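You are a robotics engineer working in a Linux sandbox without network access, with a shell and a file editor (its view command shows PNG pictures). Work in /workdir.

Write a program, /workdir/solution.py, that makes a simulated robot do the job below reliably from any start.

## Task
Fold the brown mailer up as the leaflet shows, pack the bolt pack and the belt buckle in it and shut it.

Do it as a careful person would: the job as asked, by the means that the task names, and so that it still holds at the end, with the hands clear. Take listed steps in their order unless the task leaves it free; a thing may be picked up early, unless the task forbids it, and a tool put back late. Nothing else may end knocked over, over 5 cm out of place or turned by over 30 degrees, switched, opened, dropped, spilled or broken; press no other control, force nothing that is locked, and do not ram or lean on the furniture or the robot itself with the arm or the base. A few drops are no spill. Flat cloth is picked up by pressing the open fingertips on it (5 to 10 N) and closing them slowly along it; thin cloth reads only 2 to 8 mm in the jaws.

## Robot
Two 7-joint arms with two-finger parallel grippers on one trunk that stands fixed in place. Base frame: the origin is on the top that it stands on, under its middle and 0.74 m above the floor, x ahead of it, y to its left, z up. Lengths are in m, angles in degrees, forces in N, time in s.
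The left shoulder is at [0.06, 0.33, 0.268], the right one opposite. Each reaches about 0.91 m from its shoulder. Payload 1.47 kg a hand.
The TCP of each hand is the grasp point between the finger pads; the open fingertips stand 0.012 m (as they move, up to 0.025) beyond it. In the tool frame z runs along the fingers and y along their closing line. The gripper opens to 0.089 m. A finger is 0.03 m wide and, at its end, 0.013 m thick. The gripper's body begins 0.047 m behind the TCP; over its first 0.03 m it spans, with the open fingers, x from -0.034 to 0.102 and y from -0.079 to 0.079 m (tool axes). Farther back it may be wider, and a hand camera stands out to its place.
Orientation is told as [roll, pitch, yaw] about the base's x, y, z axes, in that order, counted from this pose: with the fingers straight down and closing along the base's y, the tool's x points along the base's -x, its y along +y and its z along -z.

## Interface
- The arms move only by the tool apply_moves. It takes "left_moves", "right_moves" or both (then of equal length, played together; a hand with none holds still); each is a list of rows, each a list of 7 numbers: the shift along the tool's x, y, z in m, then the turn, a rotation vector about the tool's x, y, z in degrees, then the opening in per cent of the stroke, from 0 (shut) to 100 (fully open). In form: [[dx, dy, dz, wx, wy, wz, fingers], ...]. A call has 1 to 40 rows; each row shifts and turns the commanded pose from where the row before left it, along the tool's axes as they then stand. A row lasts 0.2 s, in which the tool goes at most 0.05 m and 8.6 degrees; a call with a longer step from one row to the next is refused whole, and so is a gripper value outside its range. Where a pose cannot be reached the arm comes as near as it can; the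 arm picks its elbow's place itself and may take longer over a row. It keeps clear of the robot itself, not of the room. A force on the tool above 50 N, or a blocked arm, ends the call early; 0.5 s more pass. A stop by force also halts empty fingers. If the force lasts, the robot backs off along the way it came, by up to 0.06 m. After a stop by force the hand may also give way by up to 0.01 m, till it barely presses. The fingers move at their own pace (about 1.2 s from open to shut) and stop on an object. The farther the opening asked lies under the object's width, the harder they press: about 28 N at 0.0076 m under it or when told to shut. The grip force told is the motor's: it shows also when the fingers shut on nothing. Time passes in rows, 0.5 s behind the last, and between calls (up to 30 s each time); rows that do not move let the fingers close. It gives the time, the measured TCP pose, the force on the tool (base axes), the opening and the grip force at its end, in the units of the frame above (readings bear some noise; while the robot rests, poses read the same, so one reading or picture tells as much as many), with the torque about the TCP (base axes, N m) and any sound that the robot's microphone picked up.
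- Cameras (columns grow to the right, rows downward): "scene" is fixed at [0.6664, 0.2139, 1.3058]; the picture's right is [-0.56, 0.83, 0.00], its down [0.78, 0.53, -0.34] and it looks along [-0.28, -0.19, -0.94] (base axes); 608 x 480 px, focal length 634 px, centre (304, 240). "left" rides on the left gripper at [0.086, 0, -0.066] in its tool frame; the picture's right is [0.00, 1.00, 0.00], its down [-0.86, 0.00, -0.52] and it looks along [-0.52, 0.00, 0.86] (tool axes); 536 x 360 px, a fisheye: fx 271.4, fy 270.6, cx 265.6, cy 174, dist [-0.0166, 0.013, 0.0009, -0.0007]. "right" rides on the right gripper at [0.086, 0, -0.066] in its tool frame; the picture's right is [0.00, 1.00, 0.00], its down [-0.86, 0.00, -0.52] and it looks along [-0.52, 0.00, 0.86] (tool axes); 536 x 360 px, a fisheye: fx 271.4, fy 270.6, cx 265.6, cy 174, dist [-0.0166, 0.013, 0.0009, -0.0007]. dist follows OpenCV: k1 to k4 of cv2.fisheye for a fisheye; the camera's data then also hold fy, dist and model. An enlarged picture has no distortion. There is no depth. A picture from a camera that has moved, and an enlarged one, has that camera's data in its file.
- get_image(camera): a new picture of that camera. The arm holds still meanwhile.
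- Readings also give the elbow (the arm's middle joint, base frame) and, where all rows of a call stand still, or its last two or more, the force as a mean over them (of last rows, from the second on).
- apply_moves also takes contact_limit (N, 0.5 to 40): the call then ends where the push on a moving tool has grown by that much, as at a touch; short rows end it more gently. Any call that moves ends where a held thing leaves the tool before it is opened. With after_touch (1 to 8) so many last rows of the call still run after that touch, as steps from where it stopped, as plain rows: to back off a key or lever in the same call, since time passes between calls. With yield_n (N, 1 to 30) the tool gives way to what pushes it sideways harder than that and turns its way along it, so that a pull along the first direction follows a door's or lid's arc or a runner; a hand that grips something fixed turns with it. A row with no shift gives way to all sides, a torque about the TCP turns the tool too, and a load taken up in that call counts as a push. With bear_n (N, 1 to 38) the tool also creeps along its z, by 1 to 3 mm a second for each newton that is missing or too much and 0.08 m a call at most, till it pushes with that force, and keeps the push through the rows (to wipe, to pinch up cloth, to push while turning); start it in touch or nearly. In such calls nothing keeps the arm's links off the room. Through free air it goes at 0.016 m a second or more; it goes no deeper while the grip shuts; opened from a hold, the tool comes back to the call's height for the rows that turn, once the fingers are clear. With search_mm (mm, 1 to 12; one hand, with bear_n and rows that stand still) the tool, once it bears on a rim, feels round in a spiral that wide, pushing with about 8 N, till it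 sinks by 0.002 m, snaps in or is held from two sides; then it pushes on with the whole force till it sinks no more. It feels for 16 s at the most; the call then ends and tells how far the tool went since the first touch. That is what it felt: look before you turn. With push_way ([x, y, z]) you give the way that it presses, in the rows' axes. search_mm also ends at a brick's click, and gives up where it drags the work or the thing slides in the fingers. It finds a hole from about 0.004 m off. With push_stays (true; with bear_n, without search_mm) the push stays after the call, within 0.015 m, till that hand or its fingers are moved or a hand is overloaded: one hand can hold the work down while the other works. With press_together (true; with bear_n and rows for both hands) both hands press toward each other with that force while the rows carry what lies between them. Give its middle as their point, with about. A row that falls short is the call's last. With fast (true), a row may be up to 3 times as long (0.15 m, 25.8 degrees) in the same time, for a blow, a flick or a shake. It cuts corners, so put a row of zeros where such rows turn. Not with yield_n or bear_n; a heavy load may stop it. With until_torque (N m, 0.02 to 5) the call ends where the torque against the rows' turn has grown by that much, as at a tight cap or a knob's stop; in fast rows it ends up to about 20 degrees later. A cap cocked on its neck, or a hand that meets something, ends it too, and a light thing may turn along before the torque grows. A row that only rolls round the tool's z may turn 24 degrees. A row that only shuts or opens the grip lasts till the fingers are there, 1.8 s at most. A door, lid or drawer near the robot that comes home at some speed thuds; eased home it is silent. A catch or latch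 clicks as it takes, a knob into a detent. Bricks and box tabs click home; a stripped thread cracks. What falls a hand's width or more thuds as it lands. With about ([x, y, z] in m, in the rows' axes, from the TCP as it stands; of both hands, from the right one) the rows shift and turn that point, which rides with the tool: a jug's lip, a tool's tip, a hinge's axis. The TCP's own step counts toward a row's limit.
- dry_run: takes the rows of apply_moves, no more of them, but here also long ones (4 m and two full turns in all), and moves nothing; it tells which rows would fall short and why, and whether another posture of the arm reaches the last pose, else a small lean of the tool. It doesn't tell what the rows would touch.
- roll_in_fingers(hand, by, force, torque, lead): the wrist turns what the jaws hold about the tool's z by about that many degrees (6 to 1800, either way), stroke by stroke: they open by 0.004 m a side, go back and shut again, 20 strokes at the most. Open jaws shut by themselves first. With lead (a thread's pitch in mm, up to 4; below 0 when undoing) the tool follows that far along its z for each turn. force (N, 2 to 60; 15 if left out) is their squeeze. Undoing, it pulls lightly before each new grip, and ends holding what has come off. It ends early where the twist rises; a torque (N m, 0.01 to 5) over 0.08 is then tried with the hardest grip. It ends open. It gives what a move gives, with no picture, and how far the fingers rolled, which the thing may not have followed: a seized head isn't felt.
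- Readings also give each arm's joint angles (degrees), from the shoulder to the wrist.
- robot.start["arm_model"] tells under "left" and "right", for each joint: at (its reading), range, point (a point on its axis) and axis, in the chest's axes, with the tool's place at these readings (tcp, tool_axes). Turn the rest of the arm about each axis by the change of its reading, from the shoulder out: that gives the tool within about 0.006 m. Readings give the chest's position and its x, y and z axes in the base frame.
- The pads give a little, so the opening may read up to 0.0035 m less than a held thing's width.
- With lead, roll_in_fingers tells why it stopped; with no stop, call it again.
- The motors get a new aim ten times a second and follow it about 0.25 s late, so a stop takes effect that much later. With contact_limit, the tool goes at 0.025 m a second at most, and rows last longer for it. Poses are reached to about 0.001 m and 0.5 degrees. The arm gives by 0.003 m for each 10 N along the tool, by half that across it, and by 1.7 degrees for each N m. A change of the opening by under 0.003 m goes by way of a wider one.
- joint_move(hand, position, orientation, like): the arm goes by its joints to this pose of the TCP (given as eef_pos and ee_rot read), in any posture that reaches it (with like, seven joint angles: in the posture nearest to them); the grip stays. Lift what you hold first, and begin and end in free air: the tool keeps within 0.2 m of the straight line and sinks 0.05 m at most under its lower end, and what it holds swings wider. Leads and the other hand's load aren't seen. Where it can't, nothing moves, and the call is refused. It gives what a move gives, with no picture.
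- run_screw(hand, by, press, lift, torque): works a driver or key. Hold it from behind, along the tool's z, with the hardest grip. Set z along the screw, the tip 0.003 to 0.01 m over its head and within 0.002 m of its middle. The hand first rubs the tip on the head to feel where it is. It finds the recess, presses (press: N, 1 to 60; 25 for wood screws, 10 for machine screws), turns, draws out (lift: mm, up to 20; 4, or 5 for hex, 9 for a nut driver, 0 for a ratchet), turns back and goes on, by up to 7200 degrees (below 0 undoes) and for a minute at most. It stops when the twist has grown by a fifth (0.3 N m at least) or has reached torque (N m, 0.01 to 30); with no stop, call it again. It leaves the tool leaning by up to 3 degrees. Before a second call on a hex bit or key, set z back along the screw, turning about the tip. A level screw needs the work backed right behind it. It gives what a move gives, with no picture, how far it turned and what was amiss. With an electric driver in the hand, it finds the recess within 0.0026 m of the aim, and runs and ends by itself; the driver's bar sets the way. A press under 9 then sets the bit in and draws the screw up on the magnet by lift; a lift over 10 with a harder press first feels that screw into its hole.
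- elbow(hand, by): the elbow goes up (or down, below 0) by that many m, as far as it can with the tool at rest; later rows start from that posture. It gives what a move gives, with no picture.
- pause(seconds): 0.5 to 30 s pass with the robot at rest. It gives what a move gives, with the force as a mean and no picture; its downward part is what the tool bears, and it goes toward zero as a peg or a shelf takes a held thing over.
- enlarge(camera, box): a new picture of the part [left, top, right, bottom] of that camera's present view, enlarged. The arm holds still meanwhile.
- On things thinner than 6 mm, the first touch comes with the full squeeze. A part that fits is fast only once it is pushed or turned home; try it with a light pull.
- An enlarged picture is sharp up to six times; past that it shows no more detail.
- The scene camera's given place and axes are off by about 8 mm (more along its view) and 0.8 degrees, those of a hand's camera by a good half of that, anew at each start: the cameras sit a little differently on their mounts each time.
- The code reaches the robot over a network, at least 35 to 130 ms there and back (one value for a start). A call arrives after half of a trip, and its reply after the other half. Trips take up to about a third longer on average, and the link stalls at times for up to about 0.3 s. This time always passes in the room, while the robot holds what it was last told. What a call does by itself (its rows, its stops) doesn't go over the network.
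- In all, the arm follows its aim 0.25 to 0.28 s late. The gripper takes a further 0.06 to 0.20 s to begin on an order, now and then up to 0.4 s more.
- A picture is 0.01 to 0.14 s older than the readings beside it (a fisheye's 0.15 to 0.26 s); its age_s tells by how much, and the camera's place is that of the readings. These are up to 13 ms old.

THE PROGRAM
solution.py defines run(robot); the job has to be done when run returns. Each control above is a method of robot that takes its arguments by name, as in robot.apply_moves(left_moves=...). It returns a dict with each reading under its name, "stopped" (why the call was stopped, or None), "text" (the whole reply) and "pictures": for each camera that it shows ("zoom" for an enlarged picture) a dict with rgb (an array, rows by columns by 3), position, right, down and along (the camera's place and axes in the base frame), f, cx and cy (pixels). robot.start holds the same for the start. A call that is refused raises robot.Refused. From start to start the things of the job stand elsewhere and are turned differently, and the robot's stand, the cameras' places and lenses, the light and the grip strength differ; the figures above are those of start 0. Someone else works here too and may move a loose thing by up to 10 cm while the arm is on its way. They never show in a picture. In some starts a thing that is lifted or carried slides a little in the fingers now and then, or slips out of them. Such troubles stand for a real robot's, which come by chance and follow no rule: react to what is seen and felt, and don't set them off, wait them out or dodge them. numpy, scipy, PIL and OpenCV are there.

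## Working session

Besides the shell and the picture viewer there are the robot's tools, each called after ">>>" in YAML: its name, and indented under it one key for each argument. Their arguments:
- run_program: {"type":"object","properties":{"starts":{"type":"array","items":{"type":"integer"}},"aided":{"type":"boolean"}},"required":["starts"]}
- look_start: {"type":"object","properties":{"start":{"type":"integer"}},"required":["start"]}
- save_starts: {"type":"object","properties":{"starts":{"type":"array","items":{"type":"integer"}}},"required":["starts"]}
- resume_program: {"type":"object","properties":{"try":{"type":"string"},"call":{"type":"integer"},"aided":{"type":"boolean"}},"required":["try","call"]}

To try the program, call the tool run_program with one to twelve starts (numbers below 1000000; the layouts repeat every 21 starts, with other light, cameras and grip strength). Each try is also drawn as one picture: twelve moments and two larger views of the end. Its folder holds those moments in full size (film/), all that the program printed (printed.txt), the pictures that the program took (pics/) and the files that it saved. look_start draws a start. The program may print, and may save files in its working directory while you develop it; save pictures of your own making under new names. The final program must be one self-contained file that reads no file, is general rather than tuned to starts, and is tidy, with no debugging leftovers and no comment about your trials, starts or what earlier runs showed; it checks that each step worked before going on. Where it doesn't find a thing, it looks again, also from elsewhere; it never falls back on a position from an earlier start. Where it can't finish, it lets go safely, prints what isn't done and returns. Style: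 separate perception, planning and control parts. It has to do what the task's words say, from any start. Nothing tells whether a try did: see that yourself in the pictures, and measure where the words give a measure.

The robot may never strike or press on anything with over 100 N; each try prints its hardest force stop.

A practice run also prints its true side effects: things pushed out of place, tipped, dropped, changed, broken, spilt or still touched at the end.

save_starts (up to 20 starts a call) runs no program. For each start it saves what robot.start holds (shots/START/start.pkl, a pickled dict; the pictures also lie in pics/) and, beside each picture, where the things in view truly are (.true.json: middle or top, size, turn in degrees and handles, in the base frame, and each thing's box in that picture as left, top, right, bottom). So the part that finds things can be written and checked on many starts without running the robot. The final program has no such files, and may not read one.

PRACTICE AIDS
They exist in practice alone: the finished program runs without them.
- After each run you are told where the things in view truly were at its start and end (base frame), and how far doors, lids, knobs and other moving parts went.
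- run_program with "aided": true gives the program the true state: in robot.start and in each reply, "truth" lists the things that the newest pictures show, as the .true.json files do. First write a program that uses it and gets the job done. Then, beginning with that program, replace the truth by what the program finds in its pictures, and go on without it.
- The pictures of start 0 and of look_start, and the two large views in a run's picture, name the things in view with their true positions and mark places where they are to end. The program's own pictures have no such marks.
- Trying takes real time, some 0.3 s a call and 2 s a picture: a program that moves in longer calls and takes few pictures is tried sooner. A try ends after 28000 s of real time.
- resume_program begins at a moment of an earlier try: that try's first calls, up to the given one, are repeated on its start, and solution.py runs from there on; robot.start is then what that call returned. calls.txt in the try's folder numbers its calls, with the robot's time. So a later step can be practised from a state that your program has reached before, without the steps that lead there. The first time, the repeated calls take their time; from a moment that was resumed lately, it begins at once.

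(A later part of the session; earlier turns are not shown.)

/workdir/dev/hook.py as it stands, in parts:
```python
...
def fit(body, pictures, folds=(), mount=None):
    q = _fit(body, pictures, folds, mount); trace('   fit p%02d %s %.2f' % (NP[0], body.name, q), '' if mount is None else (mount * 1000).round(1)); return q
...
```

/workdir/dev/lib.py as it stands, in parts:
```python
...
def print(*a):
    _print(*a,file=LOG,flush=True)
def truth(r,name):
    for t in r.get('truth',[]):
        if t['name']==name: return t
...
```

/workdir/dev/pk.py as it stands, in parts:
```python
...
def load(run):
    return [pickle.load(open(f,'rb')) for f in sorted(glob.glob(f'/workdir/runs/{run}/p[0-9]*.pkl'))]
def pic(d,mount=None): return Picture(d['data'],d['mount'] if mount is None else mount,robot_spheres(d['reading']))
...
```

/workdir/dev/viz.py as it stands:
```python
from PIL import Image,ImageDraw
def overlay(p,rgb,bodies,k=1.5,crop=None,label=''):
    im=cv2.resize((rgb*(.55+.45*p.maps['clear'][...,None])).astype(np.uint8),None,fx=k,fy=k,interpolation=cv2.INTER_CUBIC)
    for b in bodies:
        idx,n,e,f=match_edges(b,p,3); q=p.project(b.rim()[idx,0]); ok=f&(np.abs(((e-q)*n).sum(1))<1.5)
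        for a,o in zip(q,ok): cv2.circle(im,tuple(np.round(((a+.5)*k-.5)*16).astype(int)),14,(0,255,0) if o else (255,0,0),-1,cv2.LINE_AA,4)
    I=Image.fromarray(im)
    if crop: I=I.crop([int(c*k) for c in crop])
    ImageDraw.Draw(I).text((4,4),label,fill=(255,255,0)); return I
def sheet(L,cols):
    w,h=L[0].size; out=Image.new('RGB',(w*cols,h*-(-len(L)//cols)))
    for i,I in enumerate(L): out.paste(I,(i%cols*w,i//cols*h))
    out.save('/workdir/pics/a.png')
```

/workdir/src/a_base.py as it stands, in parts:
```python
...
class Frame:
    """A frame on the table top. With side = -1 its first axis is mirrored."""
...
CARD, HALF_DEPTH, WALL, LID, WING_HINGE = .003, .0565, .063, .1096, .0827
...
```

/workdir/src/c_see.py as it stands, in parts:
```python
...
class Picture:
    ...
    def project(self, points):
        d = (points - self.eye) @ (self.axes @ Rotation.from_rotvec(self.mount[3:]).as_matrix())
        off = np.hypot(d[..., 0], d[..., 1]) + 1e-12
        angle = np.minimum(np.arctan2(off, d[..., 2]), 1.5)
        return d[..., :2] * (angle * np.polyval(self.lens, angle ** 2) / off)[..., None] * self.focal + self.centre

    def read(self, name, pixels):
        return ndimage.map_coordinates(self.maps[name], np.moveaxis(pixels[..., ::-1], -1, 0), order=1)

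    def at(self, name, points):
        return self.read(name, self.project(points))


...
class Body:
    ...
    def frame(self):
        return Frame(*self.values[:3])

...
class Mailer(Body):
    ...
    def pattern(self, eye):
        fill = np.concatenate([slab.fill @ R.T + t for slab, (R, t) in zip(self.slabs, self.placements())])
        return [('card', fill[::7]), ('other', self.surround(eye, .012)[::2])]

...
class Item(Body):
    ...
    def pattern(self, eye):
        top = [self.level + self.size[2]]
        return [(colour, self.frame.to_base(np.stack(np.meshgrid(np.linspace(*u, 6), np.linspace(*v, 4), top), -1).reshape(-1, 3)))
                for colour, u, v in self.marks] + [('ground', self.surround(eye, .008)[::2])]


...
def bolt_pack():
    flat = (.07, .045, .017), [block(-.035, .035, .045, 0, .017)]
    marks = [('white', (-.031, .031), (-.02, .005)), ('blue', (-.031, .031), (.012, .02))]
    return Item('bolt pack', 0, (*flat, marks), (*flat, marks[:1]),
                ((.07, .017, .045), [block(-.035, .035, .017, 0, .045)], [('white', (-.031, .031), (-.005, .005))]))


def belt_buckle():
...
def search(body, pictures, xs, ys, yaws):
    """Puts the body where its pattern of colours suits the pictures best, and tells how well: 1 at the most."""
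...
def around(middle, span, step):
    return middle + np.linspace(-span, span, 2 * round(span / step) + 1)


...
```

```bash
cd /workdir; export OMP_NUM_THREADS=1 OPENBLAS_NUM_THREADS=1; cat > dev/t100.py <<'E'
exec(open('/workdir/dev/pk.py').read())
L=[]
for run,n,name in eval(sys.argv[1]):
        d=pickle.load(open(f'/workdir/runs/{run}/p{n:02d}.pkl','rb')); name={'p':'bolt pack','b':'belt buckle'}[name]
        t=truth(d,name); it=belt_buckle() if 'buck' in name else bolt_pack(); box=Frame(*d['mailer'][:3]); p=pic(d); out=[]; mid=t['centre']
        for k,sh in enumerate(it.shapes):
            it.size,it.slabs,it.marks=sh; it.level=CARD*(mid[2]>.0115)
            sc=search(it,[p],around(mid[0],.05,.007),around(mid[1],.05,.007),range(0,360,12)); f=fit(it,[p])
            out.append('%.2f/%.2f/%.0f'%(sc,f,1000*np.linalg.norm(it.values[:2]-t['centre'][:2])))
        k={90:2,180:1}.get(t['tilt'],0); it.size,it.slabs,it.marks=it.shapes[k]; it.values[:]=*t['centre'][:2],t['yaw']
        c=p.project(it.frame.origin); c=np.clip(c,70,(466,290))
        L.append(overlay(p,d['data']['rgb'],[it],k=1.5,crop=(c[0]-70,c[1]-70,c[0]+70,c[1]+70),label=str(n)).resize((210,210)))
        print(run,n,out,t['tilt'],d['who'][1:3],['%s %.2f'%(c,p.at(c,q).mean()) for c,q in it.pattern(p.eye)])
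sheet(L,5)
E
grep -n "SEEN p.* bolt\|^TROUBLE" runs/070_start1{08,10,16}/log.txt | cut -c14-130 | tail -32 | grep -B1 "no longer"; python3 dev/t100.py "[('070_start109',n,'p') for n in (40,41,59,60,62,63)]"
```

```text
t108/log.txt:564: SEEN p73 bolt pack [ 0.2829 -0.1308 22.5892] 0.0 [1] err [ -0.1  -0.8 179.6] True
t108/log.txt:569:TROUBLE Trouble('the bolt pack is no longer where it was')
--
t110/log.txt:424: SEEN p46 bolt pack [  0.2859  -0.0272 205.3902] 0.003 [0] err [-1.1 -2.2  0.4] True
t110/log.txt:429:TROUBLE Trouble('the bolt pack is no longer where it was')
t110/log.txt:439: SEEN p49 bolt pack [  0.2852  -0.0251 204.6125] 0.003 [0] err [-1.8 -0.1 -0.4] True
t110/log.txt:443:TROUBLE Trouble('the bolt pack is no longer where it was')
--
t116/log.txt:374: SEEN p41 bolt pack [  0.3251  -0.2132 199.8857] 0.0 [1] err [ 0.1 -0.2 -0.1] True
t116/log.txt:379:TROUBLE Trouble('the bolt pack is no longer where it was')
070_start109 40 ['0.15/0.69/0', '0.73/0.69/0', '0.59/0.33/19'] 180 ['find_item', 'g'] ['white 1.00', 'ground 0.46']
070_start109 41 ['0.15/0.40/7', '0.73/0.40/7', '0.66/0.36/22'] 180 ['find_item', 'g'] ['white 1.00', 'ground 0.23']
070_start109 59 ['0.18/0.69/1', '0.75/0.69/1', '0.64/0.00/7'] 180 ['find_item', 'g'] ['white 1.00', 'ground 0.48']
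070_start109 60 ['0.23/0.68/0', '0.74/0.68/0', '0.64/0.19/5'] 180 ['pack', 'f'] ['white 1.00', 'ground 0.33']
070_start109 62 ['0.28/0.62/1', '0.73/0.61/0', '0.65/0.40/7'] 180 ['find_item', 'g'] ['white 1.00', 'ground 0.44']
070_start109 63 ['0.23/0.66/1', '0.65/0.66/1', '0.57/0.15/7'] 180 ['find_item', 'g'] ['white 1.00', 'ground 0.25']
```

View /workdir/pics/a.png

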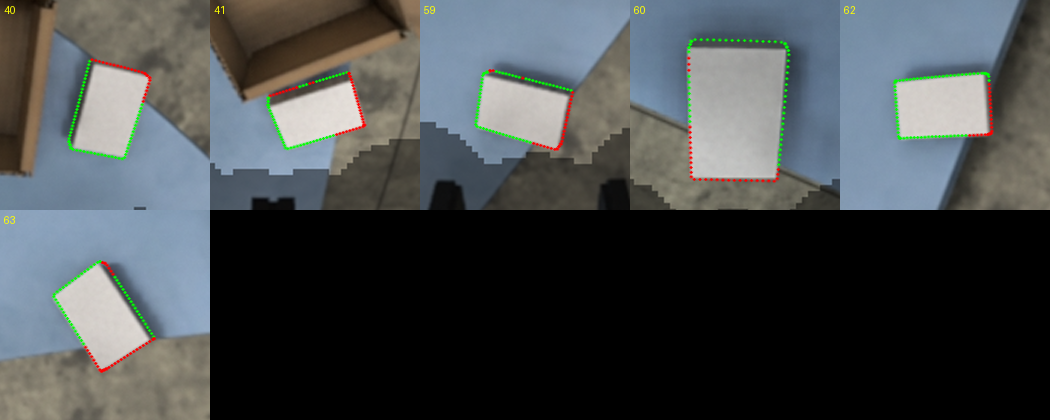

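```bash
cd /workdir; ls; ls src dev | head -150; wc -l src/*.py; cat dev/mk.sh
```

```text
dev
pics
runs
shots
solution.py
src
start0
dev:
carve.py
dbg.py
e0.py
e1.py
e10.py
e11.py
e12.py
e13.py
e14.py
e15.py
e16.py
e17.py
e18.py
e19.py
e2.py
e20.py
e21.py
e3.py
e4.py
e5.py
e6.py
e7.py
e8.py
e9.py
edge.py
fake.py
flt.py
hook.py
kin.py
last.sh
lg.sh
lib.py
map.py
mk.sh
mont.py
off.py
old_strokes.py
pk.py
plan.py
rect.py
res.py
routes
s1.py
s2.py
s3.py
s4.py
s5.py
s6.py
s7.py
s8.py
solution_063.py
src_v1
src_v2
src_v3
src_v4
src_v5
src_v6
src_v7
src_v8
states.json
states.py
sub.py
t1.py
t10.py
t100.py
t101.py
t11.py
t12.py
t13.py
t14.py
t15.py
t16.py
t17.py
t18.py
t19.py
t2.py
t20.py
t21.py
t22.py
t23.py
t24.py
t25.py
t26.py
t27.py
t28.py
t29.py
t3.py
t30.py
t31.py
t32.py
t33.py
t34.py
t35.py
t36.py
t37.py
t38.py
t39.py
t4.py
t40.py
t41.py
t42.py
t43.py
t44.py
t45.py
t46.py
t47.py
t48.py
t49.py
t5.py
t50.py
t51.py
t6.py
t60.py
t61.py
t62.py
t63.py
t64.py
t65.py
t7.py
t70.py
t71.py
t72.py
t73.py
t74.py
t75.py
t76.py
t8.py
t80.py
t81.py
t82.py
t83.py
t84.py
t85.py
t86.py
t9.py
t90.py
t91.py
t92.py
t93.py
t94.py
t95.py
t96.py
t97.py
t98.py
t99.py
viz.py

src:
a_base.py
  161 src/a_base.py
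  260 src/b_arm.py
  359 src/c_see.py
  341 src/d_strokes.py
  252 src/e_control.py
  454 src/f_job.py
 1827 total
#!/bin/bash
cd /workdir; cat src/[a-f]_*.py dev/dbg.py dev/states.py dev/hook.py dev/$1.py > solution.py
```

```bash
cd /workdir; cat src/f_job.py
```

```text
# ====================================================================== the job

class Job:
    """The steps of the job. The left hand holds the mailer and the right hand folds it."""

    def __init__(self, robot):
        self.arms = Arms(robot, Room())
        self.eyes = Eyes(self.arms)
        self.mailer, self.items = Mailer(), [bolt_pack(), belt_buckle()]
        self.shift, self.bulge = 0., (0, 0)
        self.side = 0          # the side of the mailer that faces the right arm, once it is at a work place
        self.clicks_before = {}    # for each side wall that has been begun
        self.carrier = None    # the arm that has picked an item up
        self.hold = None       # while the left hand holds the front wall: its pose for an angle of that wall

    @property
    def room(self):
        return self.arms.room

    @property
    def box(self):
        return self.mailer.frame

    def steps(self):
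        """Each step: its name, the folds to look at again before another try, the method and its arguments."""
        pack, buckle = self.items
        return [('measuring the table', None, self.measure_table),
                ('looking round', None, self.survey),
                ('folding the front wall', None, self.raise_front_wall),
                ('folding the back wall', ['back', 'lid'], self.raise_back_wall),
                ('folding the first ears', [], self.fold_ears, 1),
                ('setting the back wall upright', ['back', 'lid'], self.tilt_lid, True),
                ('locking the first side wall', [], self.roll_wall, 1),
                ('laying the lid back', ['lid'], self.tilt_lid, False),
                ('turning the mailer round', None, self.turn_round, 1),
                ('folding the second ears', [], self.fold_ears, -1),
                ('locking the second side wall', [], self.roll_wall, -1),
                ('folding the tuck flap', ['lid', 'tuck'], self.fold_tuck, -1),
                ('folding the first wing', ['lid', ('wing', -1)], self.fold_wing, -1, False),
                ('turning the mailer back', None, self.turn_round, -1),
                ('packing the bolt pack', [], self.pack, pack, .03),
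                ('packing the belt buckle', [], self.pack, buckle, -.031),
                ('folding the second wing', ['lid', ('wing', 1)], self.fold_wing, 1, True),
                ('shutting the lid', ['lid', 'tuck'], self.shut)]

    # ------------------------------------------------------------------ helpers

    def right(self, stroke, *names, **options):
        for name in names:
            self.arms.move('right', stroke[name], **options)

    def pinch(self, stroke, what):
        """Goes the stroke's approach and shuts the right hand on a single layer of card."""
        self.right(stroke, 'approach')
        self.arms.grip('right', 0)
        self.arms.feel('right', what, .0015, .006)

    def mind(self):
        """Has the arms keep clear of the mailer as it stands now."""
        placed = self.mailer.placements()
        self.room.work = [('tray', self.box.axes, self.box.origin, ((-.145, -.07, -1), (.145, .07, .07)))]
        self.room.work += [('lid', *placed[i], self.mailer.slabs[i].bounds) for i in self.mailer.branch('lid')]

    def look(self, *folds):
        """Sees where the mailer is, and how the named folds stand."""
        self.mind()
        azimuth = self.box.yaw + {1: -20, -1: 200}[self.side] if self.side else -45
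        self.eyes.find_mailer(self.mailer, azimuth, folds)
        self.mind()

    def check(self, folds):
        """`folds` gives the angle that each fold should have now and the least that will do."""
        for key, (angle, _) in folds.items():
            self.mailer[key] = angle
        self.look(*folds)
        for key, (_, least) in folds.items():
            if self.mailer[key] < least:
                raise Trouble(f'the {key if isinstance(key, str) else key[0]} panel stands at {self.mailer[key]:.0f} degrees')

    def take_hold(self, side, **grip):
        self.hold_at(work_place(self.room, side, self.shift), side, **grip)

    def hold_at(self, goal, side, **grip):
        """Has the left hand hold the mailer by its front wall, upright, at the goal.

        Where the left hand cannot fetch the mailer, the right hand brings it."""
        for _ in range(7):
            by = wrap(goal.yaw - self.box.yaw)
            there = np.linalg.norm(goal.origin - self.box.origin) < (.02 if self.hold else .01) and abs(by) < (7 if self.hold else 4)
            if self.hold and self.hold.keywords == grip and there and self.arms.opening('left') > .0015:
                return
            if self.hold:
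                self.let_go()
                self.look('front')
                continue
            frames = [self.box] + ([] if there else slide(self.box, goal, by, (0, 0) if self.side else self.bulge))
            frames, angle = [frame.mirrored(side) for frame in frames], min(self.mailer['front'], 86)
            self.arms.park('right')
            try:
                arm, stroke = 'left', self.arms.prepare('left', carry_stroke(frames, angle, grip), margin=.005 if there else .012)
            except NoWay:
                self.arms.park('left')
                arm, stroke = 'right', self.arms.prepare('right', carry_stroke(frames, angle, dict(u=.035, lean=0)), either_way=True)
            try:
                self.arms.reach(arm, stroke['approach'])
                self.arms.grip(arm, 0)
                self.arms.feel(arm, 'the front wall', .0015, .006)
                self.arms.move(arm, stroke['carry'], step=.02, carrying=True)
                self.mailer.put(frames[-1])
                self.mailer['front'], self.side = 90, side
                if arm == 'left':
                    self.hold = partial(holder, frames[-1], **grip)
                else:
                    self.arms.move(arm, stroke['leave'], step=.02)
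                    self.mailer['front'] = angle
            except Trouble as trouble:
                print(trouble)
                self.arms.withdraw(arm)
                self.arms.park(arm)
            self.look('front')
        raise Trouble('the mailer does not come to its work place')

    def recover(self):
        """After trouble, sets down what a hand carries and takes the hands out of the work; the holding hand stays."""
        carrier, self.carrier = self.carrier, None
        for arm in ('right',) if self.hold else ('right', 'left'):
            hand = self.arms.aim[arm]
            if arm == carrier and self.arms.opening(arm) > .01:
                with suppress(Trouble):
                    self.arms.move(arm, [hand.shifted((.025 - hand.p[2]) * UP)], step=.005, contact_limit=4.)
                self.arms.withdraw(arm)
            elif hand.p[2] < .1 or self.room.depth_in_work(hand.p) > -.04:
                self.arms.withdraw(arm)

    def let_go(self):
        if self.hold:
            hold, self.hold = self.hold, None
            self.arms.move('left', [hold(87)])
            self.arms.grip('left', .056)
            self.mailer['front'] = 90 if self.mailer.fixed else 65
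            self.arms.move('left', [self.arms.aim['left'].backed(.08)], step=.02)
            self.arms.park('left')

    # ------------------------------------------------------------------ steps

    def measure_table(self):
        """Measures the right camera and the table, which tells where the shelf is. Till then the left arm keeps still."""
        pictures = list(islice(self.eyes.pictures('right', (.2, .22, 0), [(-90, 45), (-110, 45), (-70, 40), (-90, 32)], .52), 1))
        pictures += self.eyes.calibrate('right', self.mailer)
        self.arms.room = Room(table_edge(pictures, 0, np.arange(-.4, .36, .004)), table_edge(pictures, 1, np.arange(.12, .3, .002)))

    def survey(self):
        """Measures the left camera and finds the things to be packed."""
        self.arms.park('right')
        self.eyes.calibrate('left', self.mailer)
        for item, y in zip(self.items, (-.28, .3)):
            if not self.eyes.find_item(item, self.box, (.2, y)):
                raise Trouble(f'the {item.name} is not found')
        self.arms.park('left')

    def drag(self):
        goal = pinch_place(self.room, self.box)
        for u in (-.125, .125, 0) if abs(wrap(goal.yaw - self.box.yaw)) > 8 else (0, -.125):
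            try:
                stroke = self.arms.prepare('right', drag_stroke(self.room, self.box, goal, u), either_way=True, margin=.012)
                break
            except NoWay:
                continue
        else:
            raise NoWay('the right arm does not reach the blank')
        self.right(stroke, 'approach', step=.02)
        if self.arms.move('right', [self.arms.aim['right'].shifted(-.012 * UP)], step=.003, contact_limit=2.):
            sink = self.arms.aim['right'].p - stroke['drag'][0].p - .002 * UP
            self.arms.move('right', [hand.shifted(sink) for hand in stroke['drag']], step=.008, swing=4)
            self.mailer.put(stroke_end(self.box, stroke['drag']))
        self.arms.move('right', [self.arms.aim['right'].backed(.1)], step=.02)

    def reach_front_wall(self):
        """Draws the blank forward and round till a finger can get under its front wall. Gives the stroke that folds it."""
        for _ in range(10):
            self.look(*['front'] if self.mailer['front'] else [])
            angle = self.mailer['front']
            if self.box.to_base(on_front_wall(.06, 0, .036))[0] > self.room.front + .02 or angle > 25:
                try:
                    strokes = [front_wall_stroke(self.box, skew - self.box.yaw, angle) for skew in (42, 50, 58)]
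                    return self.arms.prepare('right', *strokes, margin=.02)
                except NoWay:
                    pass
            self.drag()
        raise Trouble('the blank does not follow the fingers')

    def raise_front_wall(self):
        stroke = self.reach_front_wall()
        self.pinch(stroke, 'the front wall')
        self.mailer['front'] = 40
        self.right(stroke, 'fold', 'ease', 'leave')
        self.check({'front': (72, 50)})
        self.shift, self.bulge = way_round(self.room, self.box, self.items)

    def raise_back_wall(self):
        self.take_hold(1, lean=4)
        stroke = self.arms.prepare('right', back_wall_stroke(self.box, *self.lid_angles()))
        self.pinch(stroke, 'the wing')
        self.right(stroke, 'lift')
        self.arms.move('left', [self.hold(85), self.hold(80)])
        self.right(stroke, 'fold')
        self.arms.wait(10)
        self.right(stroke, 'ease', 'leave')
        self.arms.move('left', [self.hold(85), self.hold(90)])
        self.mailer['lid'] = -38
        self.check({'back': (84, 70), 'lid': (-38, -90)})

    def fold_ears(self, side):
        self.take_hold(side)
        box = self.box.mirrored(side)
        for out in (-1, 1):
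            stroke = self.arms.prepare('right', ear_stroke(box, out))
            self.right(stroke, 'approach', 'fold')
            self.arms.wait(10)
            self.right(stroke, 'leave')
        self.check({('front ear', side): (88, 55), ('back ear', side): (88, 55)})

    def tilt_lid(self, upright):
        """A lid that leans back draws the back wall with it, whose ear then stands too high for the first side wall."""
        self.take_hold(1)
        stroke = self.arms.prepare('right', lid_tilt_stroke(self.box, *self.lid_angles(), upright))
        self.pinch(stroke, 'the wing')
        self.right(stroke, 'fold')
        self.arms.wait(.5 if upright else 8)
        self.right(stroke, 'ease', 'leave')
        self.check({'back': (84, 78), 'lid': (0, -20)} if upright else {'lid': (-38, -90)})

    def roll_wall(self, side):
        self.take_hold(side)
        stroke = self.arms.prepare('right', side_wall_stroke(self.box.mirrored(side), side in self.clicks_before))
        clicks = self.clicks_before.setdefault(side, self.arms.clicks)
        self.mailer['outer', side], self.mailer['top', side], self.mailer['inner', side] = 55, 60, 40
        self.right(stroke, 'approach', 'lift')
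        for _ in range(3):
            self.right(stroke, 'crease', step=.004)
            self.arms.wait(4)
            self.right(stroke, 'ease', 'roll', step=.006)
            if self.arms.opening('right') < .039 and self.arms.force('right')[2] < 9:
                break
            self.arms.move('right', stroke['roll'][::-1] + stroke['ease'][-1:], step=.006)
        else:
            raise Trouble('the side wall does not roll in')
        self.right(stroke, 'squeeze', step=.002)
        self.arms.feel('right', 'the rolled side wall', .006, .013)
        self.right(stroke, 'draw', step=.002)
        self.right(stroke, 'release')
        firm_presses = 0
        for shift in (0, 0, .002, -.002):
            press, leave = ([hand.shifted(self.box.axes @ (side * shift, 0, 0)) for hand in stroke[name]] for name in ('press', 'leave'))
            self.arms.move('right', press, step=.004)
            firm_presses += self.arms.force('right')[2] > 15
            self.arms.move('right', leave)
            if firm_presses == 2:
                break
        if self.arms.clicks < clicks + 2:
            raise Trouble('the tabs of the side wall have not clicked')
        self.mailer.fix({(name, side): 90 for name in ('outer', 'top', 'inner', 'front ear', 'back ear')} | {'front': 90, 'back': 85})
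        self.look()

    def turn_round(self, side):
        """Turns the mailer by a finished side wall, the lid passing outside, till the other side is at hand."""
        self.let_go()
        self.look()
        goal = work_place(self.room, -side, self.shift)
        goal = Frame(max(goal.x, .26), goal.y, goal.yaw)
        frames = slide(self.box, goal, -side * ((side * (self.box.yaw - goal.yaw) + 90) % 360 - 90))
        stroke = self.arms.prepare('right', turn_stroke(self.box.mirrored(side), frames), either_way=True)
        self.arms.reach('right', stroke['approach'])
        self.arms.grip('right', 0)
        self.arms.feel('right', 'the side wall', .006, .014)
        self.right(stroke, 'carry', step=.02, swing=7, carrying=True)
        self.right(stroke, 'leave')
        self.mailer.put(goal)
        self.side = -side
        self.look()

    def lid_angles(self):
        return self.mailer['back'], self.mailer['back'] + self.mailer['lid']

    def fold_tuck(self, side):
        stroke = self.arms.prepare('right', tuck_stroke(self.box.mirrored(side), *self.lid_angles()))
        self.pinch(stroke, 'the tuck flap')
        self.right(stroke, 'fold')
        self.arms.wait(3)
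        self.right(stroke, 'ease', 'leave')
        self.check({'tuck': (62, 40)})

    def fold_wing(self, side, last):
        """Folds a wing of the lid so that it stays. After the last one, the lid is tipped forwards."""
        self.take_hold(side, **(dict(reach=.036) if last else {}))
        box = self.box.mirrored(side)
        if self.mailer['wing', side] < 25:
            stroke = self.arms.prepare('right', wing_bend_stroke(box, *self.lid_angles()))
            self.pinch(stroke, 'the wing')
            self.right(stroke, 'fold', 'ease', 'leave')
        stroke = self.arms.prepare('right', wing_squeeze_stroke(box, *self.lid_angles(), last))
        self.right(stroke, 'approach', 'sweep', 'squeeze')
        if last:
            self.let_go()
            self.right(stroke, 'lower')
            self.mailer['lid'] = 29
        self.arms.wait(10)
        self.right(stroke, 'leave')
        self.check({'lid': (self.mailer['lid'], -90), ('wing', side): (96, 80)})

    def pack(self, item, u):
        """Lays the item across the mailer's floor at u. One that lies awkwardly is first brought into easy reach."""
        others = [other for other in self.items if other is not item]
        for _ in range(6):
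            found = self.eyes.find_item(item, self.box, item.frame.origin, self.box.origin)
            outline = self.box.from_base(item.rim()[:, 0])[:, :2]
            if found and (outline > (u - .045, -.058)).all() and (outline < (u + .045, .064)).all():
                return
            if hemmed_in(self.box, item):
                self.make_room(item)
            elif not found:
                raise Trouble(f'the {item.name} is not found')
            elif touching(item, others) or not self.fetch(item, u, others):
                self.shove(item, others)
            self.look()
        raise Trouble(f'the {item.name} does not come to lie in the mailer')

    def make_room(self, item):
        """Slides the mailer away from the item."""
        places = [Frame(self.box.x, self.box.y + by, self.box.yaw) for by in (-.08, .08)]
        self.hold_at(max(places, key=lambda place: box_gap(place.from_base(item.frame.origin), *TRAY)), 1)
        self.let_go()

    def fetch(self, item, u, others):
        """Carries the item to its place in the mailer, or else to a free spot. Tells whether an arm could reach it."""
        for arm, stroke, pick in self.hover(item, self.box.to_base((u, 0, 0)), free_spots(self.room, self.box, item, others)):
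            seen, size = item.frame, item.size
            found = locate_item(item, self.eyes.picture(arm), seen.origin, .03, self.box)
            if not found or item.size != size or abs(wrap(item.frame.yaw - seen.yaw)) > 12:
                raise Trouble(f'the {item.name} is no longer where it was')
            if self.arms.gets_through(arm, stroke | pick()):
                self.carry(item, arm, stroke | pick())
                return True
        return False

    def hover(self, item, place, spots):
        """Brings a hand over the item in one way after another, each with a stroke to its place or else to a free spot."""
        arms = sorted(OTHER, key=lambda arm: -abs(SHOULDER[arm][1] - item.frame.y))
        plans = [(arm, 0, way, True) for way in (1, -1) for arm in arms]
        plans += [(arm, lean, way, False) for lean in (0, 20, -20, 35, -35, 50, -50) for arm in arms for way in (1, -1)]
        for arm, lean, way, packed in plans:
            pick, at = pick_stroke(item, lean, way), AT_PACKING if packed or item.level else AT_TABLE
            if not any(self.arms.postures(arm, [whole(pick)], None, at, .014)):
                continue
            goals = [[Frame(*place[:2], self.box.yaw - 90 * way)]] if packed else \
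                    [[Frame(*spot, item.frame.yaw + spin) for spin in (0, 60, -60, 120, -120)] for spot in spots]
            for group in goals:
                strokes = [pick | rest for goal in group for rest in place_strokes(self.room, self.box, item, lean, way, goal, packed)]
                try:
                    stroke = self.arms.prepare_past(arm, strokes, at, .014)
                except NoWay:
                    continue
                yield arm, stroke, partial(pick_stroke, item, lean, way)
                break

    def shove(self, item, others):
        for strokes in shove_strokes(self.room, self.box, item, others):
            for arm in OTHER:
                try:
                    stroke = self.arms.prepare_past(arm, strokes, AT_TABLE, .006)
                except NoWay:
                    continue
                if self.arms.gets_through(arm, stroke):
                    down, push, leave = (stroke[name][0].p for name in ('down', 'push', 'leave'))
                    self.arms.move(arm, stroke['down'], step=.005, contact_limit=4.)
                    self.arms.move(arm, [self.arms.aim[arm].shifted(push - down)], step=.005, contact_limit=10.)
                    self.arms.move(arm, [self.arms.aim[arm].shifted(leave - push)])
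                    item.values[:2] += .7 * (push - down)[:2]
                    return self.arms.park(arm)
        raise NoWay(f'the {item.name} is out of reach')

    def carry(self, item, arm, stroke):
        """Picks the item up and takes it to the goal. If something is in the way there, it is put back."""
        held = f'the {item.name}', item.size[1] - .007, item.size[1] + .004
        self.arms.move(arm, stroke['approach'], step=.02)
        self.arms.reach(arm, stroke['down'], 8.)
        self.arms.grip(arm, 0)
        self.arms.feel(arm, *held)
        self.carrier, start = arm, item.frame
        try:
            self.arms.move(arm, stroke['lift'] + stroke['carry'], step=.02, swing=7, carrying=True)
        finally:
            item.put(stroke_end(start, stroke['down'] + [self.arms.aim[arm]]))
        self.arms.feel(arm, *held)
        self.arms.move(arm, stroke['lower'], step=.004, contact_limit=4.)
        if self.arms.aim[arm].p[2] > stroke['lower'][0].p[2] + .02:
            self.arms.move(arm, stroke['carry'][::-1] + stroke['lift'], step=.02, swing=7)
            self.arms.move(arm, [stroke['down'][0].opened(0.)], step=.004, contact_limit=4.)
            self.arms.grip(arm, stroke['down'][0].width)
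            self.arms.move(arm, stroke['approach'][::-1])
            item.put(start)
        else:
            above = (self.arms.aim[arm].p[2] - stroke['lower'][0].p[2]) * UP
            self.arms.move(arm, [hand.shifted(above) for hand in stroke['settle']], step=.003)
            self.arms.grip(arm, stroke['leave'][0].width)
            self.arms.move(arm, stroke['leave'][1:])
        self.carrier = None
        self.arms.park(arm)

    def shut(self):
        stop = self.arms.prepare('left', *backstop_strokes(self.box))
        self.arms.move('left', stop['approach'])
        stroke = self.arms.prepare('right', shut_stroke(self.box), either_way=True)
        self.right(stroke, 'approach')
        self.right(stroke, 'lead', 'press', step=.004, swing=3)
        self.right(stroke, 'leave')
        self.right(stroke, 'seat', step=.003)
        self.right(stroke, 'away')
        self.arms.move('left', stop['leave'])
        self.mailer.fix({('wing', 1): 90, ('wing', -1): 90, 'front': 87, 'back': 86})
        self.mailer['lid'] = 92
        self.mind()
        self.arms.park('left')
        self.check({'lid': (92, 86), 'tuck': (87, 62)})
        self.arms.park('right')


def run(robot):
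    job = Job(robot)
    steps = job.steps()
    failures = 0
    while steps and failures < 5:
        name, folds, step, *arguments = steps[0]
        try:
            if failures:
                job.recover()
                if folds is not None:
                    job.look(*folds)
            step(*arguments)
            steps, failures = steps[1:], 0
        except (Trouble, robot.Refused) as trouble:
            print(f'Trouble in {name}: {trouble}')
            failures += 1
    if steps:
        for way_out in (job.recover, job.let_go):
            try:
                way_out()
            except (Trouble, robot.Refused) as trouble:
                print(f'Trouble in letting go: {trouble}')
        print('Not done: ' + ', '.join(name for name, *_ in steps) + '.')
    else:
        print('The mailer is folded, packed and shut.')
```

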